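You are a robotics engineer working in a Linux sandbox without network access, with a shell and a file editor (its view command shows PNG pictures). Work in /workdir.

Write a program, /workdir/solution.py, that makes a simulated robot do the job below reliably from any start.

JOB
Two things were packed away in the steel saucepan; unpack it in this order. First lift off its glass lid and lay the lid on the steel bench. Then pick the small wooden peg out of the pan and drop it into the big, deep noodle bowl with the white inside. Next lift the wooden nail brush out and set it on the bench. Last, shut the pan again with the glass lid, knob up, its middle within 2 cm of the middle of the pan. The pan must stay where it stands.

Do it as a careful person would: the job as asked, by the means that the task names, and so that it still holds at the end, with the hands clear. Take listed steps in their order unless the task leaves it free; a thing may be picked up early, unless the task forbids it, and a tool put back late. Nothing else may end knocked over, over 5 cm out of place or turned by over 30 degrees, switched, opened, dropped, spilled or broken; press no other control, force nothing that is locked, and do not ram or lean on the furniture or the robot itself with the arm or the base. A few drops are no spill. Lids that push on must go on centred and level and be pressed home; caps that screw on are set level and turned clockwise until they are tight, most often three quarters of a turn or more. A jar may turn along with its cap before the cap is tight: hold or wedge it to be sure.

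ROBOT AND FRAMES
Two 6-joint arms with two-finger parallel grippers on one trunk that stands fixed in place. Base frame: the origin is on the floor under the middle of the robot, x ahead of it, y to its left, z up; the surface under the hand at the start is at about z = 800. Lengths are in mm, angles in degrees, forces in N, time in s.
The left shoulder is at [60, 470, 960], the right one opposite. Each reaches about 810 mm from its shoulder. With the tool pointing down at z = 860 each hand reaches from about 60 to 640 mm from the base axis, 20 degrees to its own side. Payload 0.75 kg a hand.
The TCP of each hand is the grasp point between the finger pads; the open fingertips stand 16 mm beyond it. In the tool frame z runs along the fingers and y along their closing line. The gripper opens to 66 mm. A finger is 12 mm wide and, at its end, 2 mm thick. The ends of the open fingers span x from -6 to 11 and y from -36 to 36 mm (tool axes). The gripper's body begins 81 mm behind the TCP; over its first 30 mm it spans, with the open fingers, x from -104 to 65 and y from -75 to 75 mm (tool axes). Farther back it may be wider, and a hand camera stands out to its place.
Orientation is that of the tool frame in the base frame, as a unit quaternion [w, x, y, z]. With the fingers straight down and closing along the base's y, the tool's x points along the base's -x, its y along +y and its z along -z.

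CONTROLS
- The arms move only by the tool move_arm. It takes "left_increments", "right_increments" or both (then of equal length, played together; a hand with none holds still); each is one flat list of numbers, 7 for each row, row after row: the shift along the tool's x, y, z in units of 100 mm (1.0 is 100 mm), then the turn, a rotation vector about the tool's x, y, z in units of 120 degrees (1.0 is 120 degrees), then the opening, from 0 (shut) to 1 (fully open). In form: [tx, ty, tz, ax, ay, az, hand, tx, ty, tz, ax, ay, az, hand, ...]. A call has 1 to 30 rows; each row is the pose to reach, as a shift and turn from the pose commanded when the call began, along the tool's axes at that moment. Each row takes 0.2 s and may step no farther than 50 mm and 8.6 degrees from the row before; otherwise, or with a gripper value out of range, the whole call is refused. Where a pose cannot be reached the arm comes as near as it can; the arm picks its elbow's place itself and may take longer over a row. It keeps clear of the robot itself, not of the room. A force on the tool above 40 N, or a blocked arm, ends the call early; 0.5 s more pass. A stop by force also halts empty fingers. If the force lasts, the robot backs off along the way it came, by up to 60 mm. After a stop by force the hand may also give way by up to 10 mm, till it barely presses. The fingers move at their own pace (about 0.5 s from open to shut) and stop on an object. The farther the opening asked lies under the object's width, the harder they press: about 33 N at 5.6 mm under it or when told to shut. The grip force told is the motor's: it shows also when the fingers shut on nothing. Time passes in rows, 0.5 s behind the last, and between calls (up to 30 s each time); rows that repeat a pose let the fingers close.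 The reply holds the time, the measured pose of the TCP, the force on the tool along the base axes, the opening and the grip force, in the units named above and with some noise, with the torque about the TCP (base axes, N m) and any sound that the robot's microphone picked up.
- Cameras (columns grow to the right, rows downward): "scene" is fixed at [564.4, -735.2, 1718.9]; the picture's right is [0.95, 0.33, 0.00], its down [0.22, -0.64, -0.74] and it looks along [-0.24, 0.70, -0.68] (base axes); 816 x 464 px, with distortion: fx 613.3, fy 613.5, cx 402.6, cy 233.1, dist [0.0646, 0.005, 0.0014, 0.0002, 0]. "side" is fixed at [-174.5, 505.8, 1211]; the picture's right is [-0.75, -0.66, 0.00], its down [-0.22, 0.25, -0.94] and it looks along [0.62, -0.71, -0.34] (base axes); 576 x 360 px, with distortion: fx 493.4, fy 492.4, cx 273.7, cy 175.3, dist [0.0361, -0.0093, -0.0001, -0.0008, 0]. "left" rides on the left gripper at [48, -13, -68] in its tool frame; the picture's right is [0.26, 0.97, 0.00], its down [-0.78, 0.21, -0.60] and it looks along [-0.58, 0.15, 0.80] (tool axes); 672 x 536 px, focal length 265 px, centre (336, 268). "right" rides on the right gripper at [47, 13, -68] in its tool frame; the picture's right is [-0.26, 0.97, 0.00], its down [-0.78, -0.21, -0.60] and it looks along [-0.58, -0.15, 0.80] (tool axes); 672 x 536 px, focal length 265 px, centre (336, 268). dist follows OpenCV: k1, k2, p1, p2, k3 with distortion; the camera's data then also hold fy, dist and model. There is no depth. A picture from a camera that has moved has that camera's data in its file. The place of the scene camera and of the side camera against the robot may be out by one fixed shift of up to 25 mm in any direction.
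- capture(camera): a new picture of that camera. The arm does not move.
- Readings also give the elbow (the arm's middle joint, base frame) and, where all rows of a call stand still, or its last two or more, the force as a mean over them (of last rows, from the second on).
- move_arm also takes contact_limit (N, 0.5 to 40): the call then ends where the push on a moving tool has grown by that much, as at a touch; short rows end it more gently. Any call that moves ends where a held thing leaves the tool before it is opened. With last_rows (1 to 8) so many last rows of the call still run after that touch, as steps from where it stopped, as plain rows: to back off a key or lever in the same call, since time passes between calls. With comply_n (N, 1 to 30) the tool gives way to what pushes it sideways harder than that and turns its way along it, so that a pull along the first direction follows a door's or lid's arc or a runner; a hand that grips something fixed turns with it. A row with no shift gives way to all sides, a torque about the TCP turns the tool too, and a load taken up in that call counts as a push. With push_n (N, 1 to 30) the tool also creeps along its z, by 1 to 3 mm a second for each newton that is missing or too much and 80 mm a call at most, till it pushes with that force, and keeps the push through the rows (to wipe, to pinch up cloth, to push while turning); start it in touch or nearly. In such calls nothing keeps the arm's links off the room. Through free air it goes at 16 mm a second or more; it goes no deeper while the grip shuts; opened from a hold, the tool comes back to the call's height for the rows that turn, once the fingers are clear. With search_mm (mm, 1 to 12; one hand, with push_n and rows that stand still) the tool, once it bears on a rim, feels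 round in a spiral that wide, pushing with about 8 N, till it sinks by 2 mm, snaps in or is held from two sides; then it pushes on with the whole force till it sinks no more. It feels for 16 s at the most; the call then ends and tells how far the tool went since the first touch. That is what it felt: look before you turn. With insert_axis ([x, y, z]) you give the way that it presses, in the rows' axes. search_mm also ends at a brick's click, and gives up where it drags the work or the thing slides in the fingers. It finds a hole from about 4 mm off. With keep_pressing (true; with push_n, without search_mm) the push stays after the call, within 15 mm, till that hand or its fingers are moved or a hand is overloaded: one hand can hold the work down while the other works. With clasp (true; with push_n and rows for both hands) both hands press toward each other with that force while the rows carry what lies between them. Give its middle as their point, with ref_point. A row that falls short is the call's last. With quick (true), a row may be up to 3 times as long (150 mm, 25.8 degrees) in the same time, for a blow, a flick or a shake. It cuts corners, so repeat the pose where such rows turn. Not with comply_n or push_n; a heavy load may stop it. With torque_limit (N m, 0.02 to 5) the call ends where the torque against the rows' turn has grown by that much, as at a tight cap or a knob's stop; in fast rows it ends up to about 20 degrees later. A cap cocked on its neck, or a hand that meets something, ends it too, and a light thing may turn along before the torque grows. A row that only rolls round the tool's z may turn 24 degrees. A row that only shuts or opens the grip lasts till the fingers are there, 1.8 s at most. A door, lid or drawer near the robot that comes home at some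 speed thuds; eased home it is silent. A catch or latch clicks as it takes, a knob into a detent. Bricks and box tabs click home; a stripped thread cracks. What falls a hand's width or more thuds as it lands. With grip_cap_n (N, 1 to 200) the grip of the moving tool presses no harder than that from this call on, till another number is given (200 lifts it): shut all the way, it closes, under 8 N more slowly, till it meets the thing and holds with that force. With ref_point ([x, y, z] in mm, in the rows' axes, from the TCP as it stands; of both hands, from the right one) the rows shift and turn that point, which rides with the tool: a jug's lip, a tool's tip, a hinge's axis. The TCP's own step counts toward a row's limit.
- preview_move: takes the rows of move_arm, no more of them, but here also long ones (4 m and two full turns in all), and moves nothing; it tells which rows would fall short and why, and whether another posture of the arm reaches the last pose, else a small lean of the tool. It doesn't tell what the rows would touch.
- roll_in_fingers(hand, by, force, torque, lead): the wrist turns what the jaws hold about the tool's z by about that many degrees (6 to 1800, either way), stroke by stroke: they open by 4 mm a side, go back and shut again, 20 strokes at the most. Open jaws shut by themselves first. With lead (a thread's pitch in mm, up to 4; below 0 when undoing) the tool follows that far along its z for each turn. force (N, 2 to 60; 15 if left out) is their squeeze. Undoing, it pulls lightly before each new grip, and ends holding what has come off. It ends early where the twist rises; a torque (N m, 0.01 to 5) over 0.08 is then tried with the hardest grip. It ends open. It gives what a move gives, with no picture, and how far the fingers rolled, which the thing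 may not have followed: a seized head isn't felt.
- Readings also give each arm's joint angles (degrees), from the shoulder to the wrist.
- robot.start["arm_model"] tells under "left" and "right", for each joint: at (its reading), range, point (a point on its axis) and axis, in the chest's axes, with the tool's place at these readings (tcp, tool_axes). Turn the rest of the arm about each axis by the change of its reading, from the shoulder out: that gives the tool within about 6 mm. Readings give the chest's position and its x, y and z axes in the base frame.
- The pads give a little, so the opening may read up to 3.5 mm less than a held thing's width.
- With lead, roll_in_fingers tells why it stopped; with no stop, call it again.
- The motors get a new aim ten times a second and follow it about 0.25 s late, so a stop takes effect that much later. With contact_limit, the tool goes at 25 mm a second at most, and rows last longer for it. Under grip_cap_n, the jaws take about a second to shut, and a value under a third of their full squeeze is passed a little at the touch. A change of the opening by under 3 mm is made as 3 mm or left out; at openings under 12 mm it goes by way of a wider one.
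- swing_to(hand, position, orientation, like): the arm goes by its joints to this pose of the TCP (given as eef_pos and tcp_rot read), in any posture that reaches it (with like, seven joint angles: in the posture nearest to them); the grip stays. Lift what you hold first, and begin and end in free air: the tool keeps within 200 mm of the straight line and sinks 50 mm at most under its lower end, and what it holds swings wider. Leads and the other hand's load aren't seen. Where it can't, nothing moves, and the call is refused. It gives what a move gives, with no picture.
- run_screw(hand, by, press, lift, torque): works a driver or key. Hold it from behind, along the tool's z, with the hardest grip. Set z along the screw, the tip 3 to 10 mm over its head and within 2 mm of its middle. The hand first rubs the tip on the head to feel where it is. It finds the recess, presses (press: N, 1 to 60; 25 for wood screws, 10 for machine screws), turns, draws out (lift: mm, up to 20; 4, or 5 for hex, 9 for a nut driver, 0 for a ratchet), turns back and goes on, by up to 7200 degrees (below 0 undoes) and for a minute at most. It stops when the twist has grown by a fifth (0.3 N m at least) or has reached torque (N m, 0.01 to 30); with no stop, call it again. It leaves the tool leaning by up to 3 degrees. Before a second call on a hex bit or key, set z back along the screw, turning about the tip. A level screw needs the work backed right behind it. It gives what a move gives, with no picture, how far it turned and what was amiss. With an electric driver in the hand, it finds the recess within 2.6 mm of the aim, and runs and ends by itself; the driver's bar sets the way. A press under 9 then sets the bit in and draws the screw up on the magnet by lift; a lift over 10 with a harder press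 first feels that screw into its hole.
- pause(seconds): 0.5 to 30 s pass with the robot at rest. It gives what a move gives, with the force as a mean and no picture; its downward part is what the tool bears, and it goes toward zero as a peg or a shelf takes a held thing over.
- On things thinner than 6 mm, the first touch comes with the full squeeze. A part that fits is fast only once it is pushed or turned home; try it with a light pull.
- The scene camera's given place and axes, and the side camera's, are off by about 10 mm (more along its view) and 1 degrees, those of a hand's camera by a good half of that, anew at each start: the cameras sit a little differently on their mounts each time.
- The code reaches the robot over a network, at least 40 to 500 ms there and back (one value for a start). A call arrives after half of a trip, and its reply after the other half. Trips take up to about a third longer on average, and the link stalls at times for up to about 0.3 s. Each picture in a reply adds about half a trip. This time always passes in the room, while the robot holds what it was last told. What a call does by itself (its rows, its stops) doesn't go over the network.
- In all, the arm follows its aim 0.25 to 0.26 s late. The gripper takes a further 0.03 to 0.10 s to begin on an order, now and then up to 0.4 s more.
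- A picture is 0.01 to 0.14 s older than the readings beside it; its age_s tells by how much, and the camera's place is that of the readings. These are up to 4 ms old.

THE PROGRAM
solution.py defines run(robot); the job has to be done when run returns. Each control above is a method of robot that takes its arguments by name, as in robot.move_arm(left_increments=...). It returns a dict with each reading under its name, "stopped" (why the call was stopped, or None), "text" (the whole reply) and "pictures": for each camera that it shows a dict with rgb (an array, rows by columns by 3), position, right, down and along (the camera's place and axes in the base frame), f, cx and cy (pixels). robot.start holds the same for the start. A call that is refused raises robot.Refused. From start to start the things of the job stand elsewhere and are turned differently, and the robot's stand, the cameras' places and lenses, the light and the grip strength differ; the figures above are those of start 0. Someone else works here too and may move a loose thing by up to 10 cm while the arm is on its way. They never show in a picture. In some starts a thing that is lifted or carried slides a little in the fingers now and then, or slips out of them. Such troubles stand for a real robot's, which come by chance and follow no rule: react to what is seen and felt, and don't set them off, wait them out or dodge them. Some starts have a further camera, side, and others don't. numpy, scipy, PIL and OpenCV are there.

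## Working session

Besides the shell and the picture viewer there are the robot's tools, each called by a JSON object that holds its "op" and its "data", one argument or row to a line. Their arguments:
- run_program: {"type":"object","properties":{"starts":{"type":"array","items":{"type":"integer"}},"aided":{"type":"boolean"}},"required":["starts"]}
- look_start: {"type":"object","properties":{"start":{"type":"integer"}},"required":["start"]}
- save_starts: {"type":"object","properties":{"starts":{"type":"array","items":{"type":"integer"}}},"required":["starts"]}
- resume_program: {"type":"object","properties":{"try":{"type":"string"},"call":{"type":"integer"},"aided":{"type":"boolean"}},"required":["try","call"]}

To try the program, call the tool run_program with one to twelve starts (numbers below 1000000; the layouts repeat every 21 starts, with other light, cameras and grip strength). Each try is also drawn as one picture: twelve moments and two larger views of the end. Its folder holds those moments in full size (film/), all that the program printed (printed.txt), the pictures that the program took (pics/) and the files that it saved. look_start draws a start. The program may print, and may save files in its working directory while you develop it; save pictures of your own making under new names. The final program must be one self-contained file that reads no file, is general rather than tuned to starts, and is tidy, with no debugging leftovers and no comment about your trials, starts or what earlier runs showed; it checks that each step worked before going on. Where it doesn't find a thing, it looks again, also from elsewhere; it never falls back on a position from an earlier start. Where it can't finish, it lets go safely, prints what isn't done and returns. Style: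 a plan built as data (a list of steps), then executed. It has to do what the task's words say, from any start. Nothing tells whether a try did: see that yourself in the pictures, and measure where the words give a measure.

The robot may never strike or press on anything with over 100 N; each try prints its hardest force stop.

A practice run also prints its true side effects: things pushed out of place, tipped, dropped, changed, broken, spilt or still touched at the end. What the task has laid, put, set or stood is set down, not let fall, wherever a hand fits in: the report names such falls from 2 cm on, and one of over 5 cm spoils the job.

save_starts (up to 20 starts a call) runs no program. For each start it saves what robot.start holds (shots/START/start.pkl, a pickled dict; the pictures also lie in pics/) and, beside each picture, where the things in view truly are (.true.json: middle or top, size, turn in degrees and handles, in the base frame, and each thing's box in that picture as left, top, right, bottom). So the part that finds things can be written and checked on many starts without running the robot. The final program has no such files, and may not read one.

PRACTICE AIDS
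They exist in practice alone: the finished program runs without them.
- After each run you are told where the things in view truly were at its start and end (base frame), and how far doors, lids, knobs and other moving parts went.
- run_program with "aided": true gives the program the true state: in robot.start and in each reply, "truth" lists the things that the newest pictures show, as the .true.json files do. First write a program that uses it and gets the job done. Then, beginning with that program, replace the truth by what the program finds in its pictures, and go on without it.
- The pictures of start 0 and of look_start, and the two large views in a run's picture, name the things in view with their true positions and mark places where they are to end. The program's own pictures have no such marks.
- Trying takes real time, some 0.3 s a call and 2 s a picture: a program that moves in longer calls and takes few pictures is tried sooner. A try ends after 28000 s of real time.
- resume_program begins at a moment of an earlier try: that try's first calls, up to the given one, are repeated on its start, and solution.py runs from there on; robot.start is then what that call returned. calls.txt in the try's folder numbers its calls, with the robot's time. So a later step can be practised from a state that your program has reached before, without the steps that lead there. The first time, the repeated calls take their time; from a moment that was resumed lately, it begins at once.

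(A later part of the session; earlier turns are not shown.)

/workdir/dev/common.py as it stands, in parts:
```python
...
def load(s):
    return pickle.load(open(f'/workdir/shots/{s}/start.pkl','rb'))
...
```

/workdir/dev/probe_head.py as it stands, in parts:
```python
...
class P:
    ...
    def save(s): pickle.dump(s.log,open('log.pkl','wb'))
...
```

```bash
cd /workdir; sed -n 800,1272p solution.py
```

```text
        """Go straight up, and near the top draw in as far as the arm's reach demands."""
        if arm.position[2] < height - 8:
            above = at_height(arm.position, height)
            inward = 1.2 * max(arm.overreach(above, arm.rotation) - 10, 0) * direction(arm.bearing(above))
            if norm(inward) > 0 and arm.position[2] < BENCH_Z + 110:
                arm.move(at_height(above, BENCH_Z + 130), speed=speed)
            arm.settle(above - inward, speed=speed, within=8)

    def park(self, arm):
        rest = np.array([250.0, arm.shoulder[1], BENCH_Z + 290])
        if norm(arm.position - rest) > 30:
            self.rise(arm)
            if arm.overreach(arm.position, arm.rotation) > 25:
                arm.swing(rest, DOWN)
            else:
                arm.move(rest, DOWN)

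    def look_at(self, arm, point, distance):
        """Take a picture with the tool aimed at a point from a distance, as upright as it reaches."""
        self.park(self.other_arm(arm))
        for lean in range(0, 51, 3):
            rotation = turn(lean * direction(arm.bearing(point) - 90)) @ DOWN
            position = point - distance * rotation[:, 2]
            position[2] = max(position[2], TRAVEL_Z)
            if arm.overreach(position, rotation) <= 0:
                break
        self.rise(arm)
        if not arm.holding:
            arm.gap_asked = FULL_GAP
        if norm(position - arm.position) > 15 or norm(turn_vector(rotation @ arm.rotation.T)) > 6:
            arm.move(position, rotation)
        return arm.look()

    # Finding things.

    def floor_under(self, point):
        """The point that a small thing at this place lies on."""
        pan, bowl = self.seen["pan"], self.seen["bowl"]
        if apart(point, pan.centre) < PAN_RADIUS:
            return at_height(point, pan.centre[2] - np.dot(pan.axis[:2], (point - pan.centre)[:2]))
        return at_height(point, BENCH_Z + (15 if apart(point, bowl.centre) < 60 else 0))

    def fits(self, view, name, near, reach):
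        if name == "lid":
            heights = (PAN_FLOOR_Z + KNOB_OVER_PAN_FLOOR, BENCH_Z + KNOB_OVER_FOOT)
            return [fit for z in heights if z < view.eye[2] - 70
                    for fit in find_round(view, LID_RINGS, at_height(near, z), reach, lean=10)]
        if name == "pan":  # the shut lid told its axis better than its own rim does
            axis = self.seen["pan"].axis
            return [fit._replace(axis=axis) if angle_between(fit.axis, axis) < 3 else fit
                    for fit in find_round(view, PAN_RINGS, at_height(near, PAN_FLOOR_Z), reach, lean=5)]
        if name == "bowl":
            return [fit for fit in find_round(view, BOWL_RINGS, at_height(near, BOWL_RIM_Z), reach, lean=4)
                    if is_white_inside(view, fit) and apart(fit.centre, self.seen["pan"].centre) > 150]
        return {"peg": find_peg, "brush": find_brush}[name](view, self.floor_under(near), reach)

    def spot(self, view, name, near, reach, least=0.0):
        """Look for a thing in a picture, within reach of a place. Notes and returns what is found."""
        def merit(fit):
            last = self.seen.get(name)
            return fit.quality + 0.09 * bool(last and last.shape == fit.shape and norm(last.centre - fit.centre) < 12)

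        best = max(self.fits(view, name, near, reach), key=merit, default=None)
        if best is None or best.quality < least or merit(best) < LEAST_QUALITY[name]:
            return None
        self.seen[name] = best
        return best

    def has_moved(self, arm, name):
        before = self.seen[name].centre
        self.spot(arm.look(), name, before, 130)
        return apart(before, self.seen[name].centre) > 20

    def look_closely(self, name, place, least=0.0):
        """Look for a thing near a place, if need be from several sides. Returns the view of it, if any."""
        for aside in ([0, 0, 0], [30, 45, 0], [-20, -45, 30]):
            view = self.look_at(self.nearest_arm(place), place + aside, 170)
            if self.spot(view, name, place, 140, least):
                return view
        return None

    def locate(self, name):
        """Find a thing, first where it is expected and then all along the bench. Returns the view of it."""
        places = [np.array([x, y, BENCH_Z]) for x in (370, 460) for y in (150, -150, 380, -380, 0, 580, -580)]
        expected = self.seen.get(name, self.seen["pan"] if name in ("peg", "brush") else None)
        view = expected and self.look_closely(name, expected.centre)
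        if expected:
            places.sort(key=lambda place: apart(place, expected.centre))
        elif name == "bowl":
            places.sort(key=lambda place: apart(place, self.seen["pan"].centre) < 120)
        while not view:
            if not places:
                raise Unfinished(f"the {name} is nowhere to be seen")
            place = places.pop(0)
            overview = self.look_at(self.nearest_arm(place), place, 320)
            glimpse = self.spot(overview, name, place, 220, LEAST_QUALITY_ELSEWHERE)
            view = glimpse and self.look_closely(name, glimpse.centre, LEAST_QUALITY_ELSEWHERE)
        return view

    def level_hand(self, name):
        """Learn how a hand is tilted from how a thing seems to drift as the hand draws away from it."""
        for _ in range(3):
            self.locate(name)
            arm, hands, things = self.nearest_arm(self.seen[name].centre), [], []
            for distance in (250, 0, 250):
                near = self.seen[name].centre
                if self.spot(self.look_at(arm, near, distance), name, near, 60):
                    hands.append(arm.position)
                    things.append(self.seen[name].centre)
            if len(things) == 3 and apart(things[0], things[2]) < 6:
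                travel = hands[2] - hands[1]
                arm.true_up(travel - (things[2] - things[1]), travel)
                return

    def free_spots(self, arm, middle, room):
        """Bare places on the bench around the middle, with the room to spare at each."""
        points, radii = bench_room(self.look_at(arm, at_height(middle, BENCH_Z), 330), middle, 330)
        points, radii = points[::5, ::5].reshape(-1, 3), radii[::5, ::5].ravel()
        for obstacle in self.obstacles(None):
            radii = np.minimum(radii, np.linalg.norm((points - obstacle.top)[:, :2], axis=1) - obstacle.radius)
        return points[radii >= room], radii[radii >= room] - room

    def bench_spot(self, arm, name):
        """A bare place for a thing near the pan, well within the arm's reach."""
        if name in self.put_at and apart(self.put_at[name], self.seen[name].centre) < 130:
            return self.put_at[name]
        pan = self.seen["pan"].centre
        middles = [pan + [ahead, aside * arm.outward, 0]
                   for ahead, aside in ((0, 290), (30, 490), (50, 280), (0, -150))]
        for middle in sorted(middles, key=lambda middle: apart(middle, self.seen["lid"].centre) < 110):
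            points, spare = self.free_spots(arm, middle, self.grip(name).room)
            choices = [(apart(point, pan) - 4 * min(extra, 130 - self.grip(name).room), tuple(point))
                       for point, extra in zip(points, spare) if apart(point, arm.shoulder) < 500 and point[0] > pan[0]]
            if choices:
                return np.array(min(choices)[1])
        raise Unfinished(f"the bench has no room for the {name}")

    def relay_spot(self, giver, taker):
        """A bare place where one arm can lay the peg down for the other, and the yaws for that, if any."""
        for ahead, aside in ((0, 0), (60, 90)):
            middle = np.array([self.seen["pan"].centre[0] + ahead, aside * taker.outward, 0])
            points, spare = self.free_spots(taker, middle, GRIPS[PEG].room)
            choices = []
            for (point, extra), swing in product(list(zip(points, spare))[::3], (0, 60, -60)):
                if max(apart(point, arm.shoulder) for arm in self.arms) < 700:
                    yaws = taker.bearing(point) + swing, taker.bearing(point) + swing + 180
                    giving = self.hand_pose(giver, "peg", point, yaws, 135)
                    taking = self.hand_pose(taker, "peg", point, yaws, 110, GRIPS[PEG].slant)
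                    if min(giving.room, taking.room) > 6:
                        choices.append((giving.cost + taking.cost - min(extra, 25) / 8, tuple(point), yaws))
            if choices:
                return np.array(min(choices)[1]), min(choices)[2]
        return None

    def pan_under_lid(self, view):
        """The pan's floor as seen through the lid, and how far from it the lid's axis would have it."""
        lid = self.seen["lid"]
        foot = lid.centre - KNOB_OVER_PAN_FLOOR * lid.axis
        floor = fit_round(view, PAN_RINGS[:1], foot, lid.axis, lean=2)
        return floor._replace(axis=lid.axis), foot - floor.centre

    def place_of(self, name):
        """Look for a thing and tell where it rests: in or on the pan, in the bowl or on the bench."""
        view = self.locate(name)
        thing, pan, bowl = self.seen[name], self.seen["pan"], self.seen["bowl"]
        if name != "lid":
            if apart(thing.centre, pan.centre) < PAN_RADIUS:
                return "pan"
            return "bowl" if apart(thing.centre, bowl.centre) < 70 else "bench"
        if thing.centre[2] < BENCH_Z + KNOB_OVER_FOOT + 15:
            return "bench" if angle_between(thing.axis, UP) < 8 else None
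        floor, misfit = self.pan_under_lid(view)
        if floor.quality > 0.5 and norm(misfit) < 6:
            return "pan"
        # A lid that rides on the rim shows that the rim lies farther the other way than was thought.
        self.seen["pan"] = pan._replace(axis=unit(PAN_DEPTH * pan.axis - 1.5 * unit(at_height(misfit, 0))))
        return None

    # Handling things.

    def grasp_pose(self, arm, name, swing=180):
        """The tool pose to grip a thing in, turned by at most swing from how the hand is now."""
        thing, depth, now = self.seen[name], self.grip(name).depth, hand_yaw(arm.rotation)
        if name == "lid":
            return self.hand_pose(arm, name, thing.centre - depth * thing.axis, (0,), 60)[:2]
        alongs = (3, 12, 21) if thing.shape == PEG else (0, -10, 10, -20, 20)
        tips = [thing.centre - depth * UP + along * thing.axis + across * np.cross(UP, thing.axis)
                for along in alongs for across in ((0,) if name == "peg" else (0, -3, 3))]
        yaws = [yaw for yaw in heading(thing.axis) + np.array([0, 180]) if abs(wrap(yaw - now)) <= swing]
        position, rotation = self.hand_pose(arm, name, tips, yaws, 110, self.grip(name).slant)[:2]
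        if name == "peg":  # slanted fingers have to pass its top in their middle
            position = position + depth * rotation[2, 1] * rotation[:, 1]
        return position, rotation

    def check_hold(self, arm, name):
        least, most = self.grip(name).gaps
        if not least <= arm.gap <= most:
            raise Setback(f"the {name} is not in the fingers")

    def close_in(self, arm, name):
        """Come near a thing in two stages, looking again at each. Returns the pose to grip it in."""
        position, rotation = self.grasp_pose(arm, name)
        high, near = max(BENCH_Z + 150, position[2] + 85), False
        for _ in range(10):
            over = self.grip(name).depth + 28 if near else high - position[2]
            arm.gap_asked = self.grip(name).opening
            arm.settle(position + over * rotation[:, 2] / rotation[2, 2], rotation, within=3)
            view, pan = arm.look(), self.seen["pan"].centre
            if name != "lid" and not near and apart(position, pan) < 100:
                self.spot(view, "pan", pan, 130)
                if name == "peg":
                    self.spot(view, "brush", self.seen["pan"].centre, 60)
            if not self.spot(view, name, self.seen[name].centre, 130):
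                raise Setback(f"the {name} is no longer where it was")
            before, (position, rotation) = position + rotation @ TIP, self.grasp_pose(arm, name, swing=90)
            shift = apart(before, position + rotation @ TIP)
            if shift > 20 or norm(turn_vector(rotation @ arm.rotation.T)) > 25:
                self.rise(arm, high)
                (position, rotation), near = self.grasp_pose(arm, name), False
            elif near and shift < 7:
                return position, rotation
            else:
                near = True
        raise Setback(f"the {name} is not seen in one steady place")

    def pick(self, arm, name):
        """Grip a thing. Returns which way is up on it, in the tool frame."""
        self.park(self.other_arm(arm))
        self.rise(arm)
        position, rotation = self.close_in(arm, name)
        grip, way = self.grip(name), rotation[:, 2]
        arm.settle(position - (grip.depth + 15) * way, rotation, speed=60, within=1.5)
        arm.move(position - (grip.depth + 6) * way, rotation, speed=30)
        to_floor = grip.foot - grip.depth < 5
        if arm.touch_down(position + 14 * to_floor * way, way):
            if arm.position[2] > position[2] + 15:
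                raise Setback(f"the fingers met something before they were round the {name}")
            if abs(rotation[2, 1]) < 0.12:  # slanted fingers come off the floor by themselves as they shut
                arm.settle(arm.position + 1.5 * UP, rotation, speed=5, within=1.2)
        arm.set_gap(0)
        arm.holding, self.picked_at = name, (arm.position, arm.rotation)
        self.check_hold(arm, name)
        upward = arm.rotation.T @ self.seen[name].axis if name == "lid" else unit(arm.rotation[2] * [1, 0, 1])
        if name == "peg":
            self.draw_out_peg(arm)
        return upward

    def draw_out_peg(self, arm):
        """Where the held peg's end is under the brush's wood, slide it out, as far as the pan's wall allows."""
        peg, brush = self.seen["peg"], self.seen["brush"]
        for half in (PEG.length / 2 * peg.axis, -PEG.length / 2 * peg.axis):
            along, across, _ = abs((peg.centre + half - brush.centre) @ brush_rotation(heading(brush.axis), 0))
            slack = min(6, PAN_RINGS[0].radius - 5 - apart(peg.centre - half, self.seen["pan"].centre))
            if along < 52 and across < 24 and slack > 2:
                arm.move(arm.position + 3 * UP - slack * unit(half), speed=15)
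                return

    def carry(self, arm, position, rotation):
        """Lift the held thing over the rims, or less for a short way on the bench, and take it to above a tool pose."""
        grip, vessels = self.grip(arm.holding), (self.seen["pan"].centre, self.seen["bowl"].centre)
        low = apart(arm.position, position) < 130 and all(apart(arm.position, vessel) > 170 for vessel in vessels)
        height = (BENCH_Z + 50 if low else PAN_FLOOR_Z + PAN_DEPTH + 42) + max(grip.foot - grip.depth, 15)
        self.rise(arm, height, speed=LIFTING_SPEED)
        self.check_hold(arm, arm.holding)
        arm.settle(at_height(position, height), rotation, speed=CARRYING_SPEED, within=6)
        self.check_hold(arm, arm.holding)

    def let_go(self, arm):
        name, arm.holding = arm.holding, None
        tips = arm.position + arm.rotation @ TIP
        self.seen[name] = self.seen[name]._replace(centre=tips + self.grip(name).depth * UP)
        if arm.gap > EMPTY_GAP:
            arm.set_gap(self.grip(name).opening)
        self.rise(arm, max(TRAVEL_Z, arm.position[2] + 45))

    def lower(self, arm, position, rotation, doubt):
        """Lower the held thing till it rests, within about doubt of a tool pose."""
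        arm.move(position + doubt * UP, rotation, speed=90)
        touched = arm.touch_down(position - 22 * UP)
        self.check_hold(arm, arm.holding)
        if not touched:
            raise Setback(f"the {arm.holding} met nothing to rest on")

    def put_on_bench(self, arm, name, spot=None, yaws=(0, -45, 45, -90, 90)):
        spot = self.bench_spot(arm, name) if spot is None else spot
        upward = self.pick(arm, name)
        if self.seen[name].shape in (ON_SIDE, ON_BACK) and angle_between(upward, -UP) < 6:
            self.roll_onto_bench(arm, spot)
        else:
            tips = spot + (self.grip(name).foot - self.grip(name).depth) * UP
            position, rotation = self.hand_pose(arm, name, tips, yaws, 135, upward=upward)[:2]
            self.carry(arm, position, rotation)
            self.lower(arm, position, rotation, doubt=18)
            self.let_go(arm)
        self.put_at[name] = spot

    def roll_onto_bench(self, arm, spot):
        """Give the fallen brush a quarter turn: set it down on an edge, and tip it over as the fingers slide off."""
        brush, way = self.seen["brush"], direction(arm.bearing(spot) + 55 * arm.outward)
        yaw = heading(way) - 90 * arm.outward
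        if brush.shape == ON_SIDE:
            yaw = hand_yaw(arm.rotation) + heading(way) - heading(np.cross(UP, brush.axis))
        rotation = hand_rotation(yaw, turn(56 * np.cross(UP, way)) @ -UP)
        position = spot + 24 * UP - rotation @ TIP
        self.carry(arm, position, rotation)
        self.lower(arm, position, rotation, doubt=18)
        arm.holding, self.rolls = None, self.rolls + 1
        self.seen["brush"] = brush._replace(centre=spot + BRUSH_HEIGHT * UP)
        arm.set_gap(arm.gap + 7)
        for distance in (8, 8, 8, 16):
            arm.move(arm.position + distance * way, speed=15)
        self.rise(arm)

    def drop_pose(self, arm):
        """The tool pose as low over the bowl's middle as the arm reaches."""
        bowl = self.seen["bowl"].centre
        tips = [at_height(bowl - short * direction(arm.bearing(bowl)), BOWL_RIM_Z + height)
                for height in range(-25, 70, 10) for short in (0, 12, 24, 34)]
        return self.hand_pose(arm, "peg", tips, (arm.bearing(bowl),), 20)

    def put_in_bowl(self, arm, name):
        """Drop a thing into the bowl; where that is out of the arm's reach, pass it to the other arm."""
        bowl, thing = self.seen["bowl"].centre, self.seen[name].centre
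        if apart(thing, bowl) < 70:
            return
        taker = self.nearest_arm(bowl)
        if apart(thing, self.seen["pan"].centre) > PAN_RADIUS and apart(thing, taker.shoulder) < 700:
            arm = taker
        relay = apart(bowl, arm.shoulder) > EASY_DROP_REACH and self.relay_spot(arm, taker)
        if relay:
            self.put_on_bench(arm, name, *relay)
            return
        if apart(bowl, arm.shoulder) > UTMOST_DROP_REACH:
            raise Unfinished(f"the bench has no room to pass the {name} from hand to hand")
        self.pick(arm, name)
        self.rise(arm, speed=LIFTING_SPEED)
        self.check_hold(arm, name)
        if not self.spot(self.look_at(arm, bowl, 170), "bowl", bowl, 140):
            self.locate("bowl")
            self.park(self.other_arm(arm))
        for _ in range(4):
            bowl = self.seen["bowl"].centre
            if apart(bowl, arm.shoulder) > UTMOST_DROP_REACH:
                raise Setback("the bowl has been moved out of reach")
            self.carry(arm, *self.drop_pose(arm)[:2])
            if not self.has_moved(arm, "bowl"):
                arm.settle(*self.drop_pose(arm)[:2], speed=CARRYING_SPEED, within=6)
                if not self.has_moved(arm, "bowl"):
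                    break
        else:
            raise Setback("the bowl is not seen in one steady place")
        self.check_hold(arm, name)
        self.let_go(arm)
        self.seen[name] = self.seen[name]._replace(centre=at_height(self.seen["bowl"].centre, BENCH_Z + 60))

    def put_on_pan(self, arm, name):
        """Line the held lid up with the pan in the hand's picture, and seat it."""
        self.locate("pan")
        upward = self.pick(arm, name)
        pan, knob = self.seen["pan"], TIP - self.grip(name).depth * UP  # knob and upward are in the tool frame
        for stage in range(7):
            tilt = turn_between(arm.rotation @ upward, pan.axis)
            rotation = tilt @ arm.rotation
            position = pan.centre + KNOB_OVER_PAN_FLOOR * pan.axis - rotation @ knob
            if stage == 0:
                self.carry(arm, position, rotation)
            elif stage > 1 and apart(position, arm.position) < 2 and norm(turn_vector(tilt)) < 1.5:
                break
            else:
                arm.settle(position + 22 * UP, rotation, speed=40, within=1.5)
            view = arm.look()
            lid = fit_round(view, LID_RINGS, arm.position + arm.rotation @ knob, arm.rotation @ upward, lean=15)
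            floor = fit_round(view, PAN_RINGS, pan.centre, pan.axis, lean=1)
            if min(lid.quality, floor.quality) < 0.4:
                raise Setback("the lid and the pan are not seen one over the other")
            knob, upward = arm.rotation.T @ (lid.centre - arm.position), arm.rotation.T @ lid.axis
            pan = pan._replace(centre=floor.centre)
        self.lower(arm, position, rotation, doubt=14)
        self.let_go(arm)

    def recover(self):
        """Leave the hands empty and in free air; what one still holds goes back where it came from."""
        for arm in self.arms:
            if arm.holding:
                position, rotation = self.picked_at
                arm.set_gap(0)
                if arm.gap > EMPTY_GAP and norm(arm.position - position) > 6:
                    if apart(arm.position, position) > 15:
                        self.rise(arm)
                        arm.settle(at_height(position, arm.position[2]), rotation, speed=100)
                    arm.touch_down(position - 12 * UP)
                self.let_go(arm)
            self.rise(arm)

    # The actions of the plan. Each tells whether it is seen to have worked.

    def find_pan(self):
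        self.level_hand("lid")
        self.seen["pan"], _ = self.pan_under_lid(self.locate("lid"))
        self.pan_stood_at = self.seen["pan"].centre
        return self.seen["lid"].centre[2] > PAN_FLOOR_Z + PAN_DEPTH

    def find_bowl(self):
        self.level_hand("bowl")
        return self.find("bowl")

    def find(self, name):
        return self.locate(name) is not None

    def bring(self, name, goal):
        put = {"bench": self.put_on_bench, "bowl": self.put_in_bowl, "pan": self.put_on_pan}[goal]
        self.locate(name)
        put(self.nearest_arm(self.seen[name].centre), name)
        return self.place_of(name) == goal

    def stand_brush(self):
        if not self.bring("brush", "bench"):
            return False
        if self.seen["brush"].shape != UPRIGHT:
            print("The nail brush is on the bench, but not on its bristles")
            return self.rolls >= MOST_ROLLS
        return True

    def pan_has_stayed(self):
        floor, _ = self.pan_under_lid(self.locate("lid"))
        return apart(floor.centre, self.pan_stood_at) < 20

    def withdraw(self):
        for arm in self.arms:
            self.park(arm)
        return all(arm.position[2] > TRAVEL_Z for arm in self.arms)

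    def carry_out(self, step):
        """Try a step again and again till it has worked. Tells whether it did."""
        for _ in range(ATTEMPTS):
            try:
                self.recover()
                if step.action(self, *step.arguments):
                    print(f"Done: {step.words}")
                    return True
            except (Setback, self.robot.Refused) as setback:
                print(f"Trying again: {setback}")
            except Exception as trouble:  # Unfinished, or anything unforeseen: the hands must still let go
                print(f"Stopped: {trouble}")
                break
        return False


Step = namedtuple("Step", "words action arguments")

PLAN = [
    Step("take the hands out of each other's way", Job.withdraw, ()),
    Step("find the pan", Job.find_pan, ()),
    Step("find the bowl", Job.find_bowl, ()),
    Step("lay the lid on the bench", Job.bring, ("lid", "bench")),
    Step("look into the open pan", Job.find, ("pan",)),
    Step("see how the nail brush lies in it", Job.find, ("brush",)),
    Step("drop the peg into the bowl", Job.bring, ("peg", "bowl")),
    Step("set the nail brush on the bench", Job.stand_brush, ()),
    Step("shut the pan with the lid", Job.bring, ("lid", "pan")),
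    Step("leave the pan where it stood", Job.pan_has_stayed, ()),
]
LAST_STEP = Step("take the hands clear", Job.withdraw, ())


def run(robot):
    """Carry out the plan up to the first step that fails, then empty the hands and take them clear."""
    job = Job(robot)
    left = list(dropwhile(job.carry_out, PLAN))
    if not job.carry_out(LAST_STEP):
        left.append(LAST_STEP)
    if left:
        print("Not done: " + "; ".join(step.words for step in left))
```

```bash
cd /workdir/runs/039_start58833; python3 -c "
from PIL import Image
import json
names=['141_left','164_left','166_left','172_left','190_left','193_left']
ims=[Image.open(f'pics/{n}.png').convert('RGB').resize((504,402)) for n in names]
W=Image.new('RGB',(1512,804))
for i,im in enumerate(ims): W.paste(im,(i%3*504,i//3*402))
W.save('/workdir/dev/slip58833.png')
for n in names:
    d=json.load(open(f'pics/{n}.json')); print(n,d.get('position'))
"
```

```text
141_left [326.6, 203.4, 953.4]
164_left [302.2, 281.1, 1195.9]
166_left [313.2, 629.1, 1194.9]
172_left [365.9, 266.8, 944.5]
190_left [362.3, 271.4, 1132.2]
193_left [311.7, 630.7, 1201.2]
```

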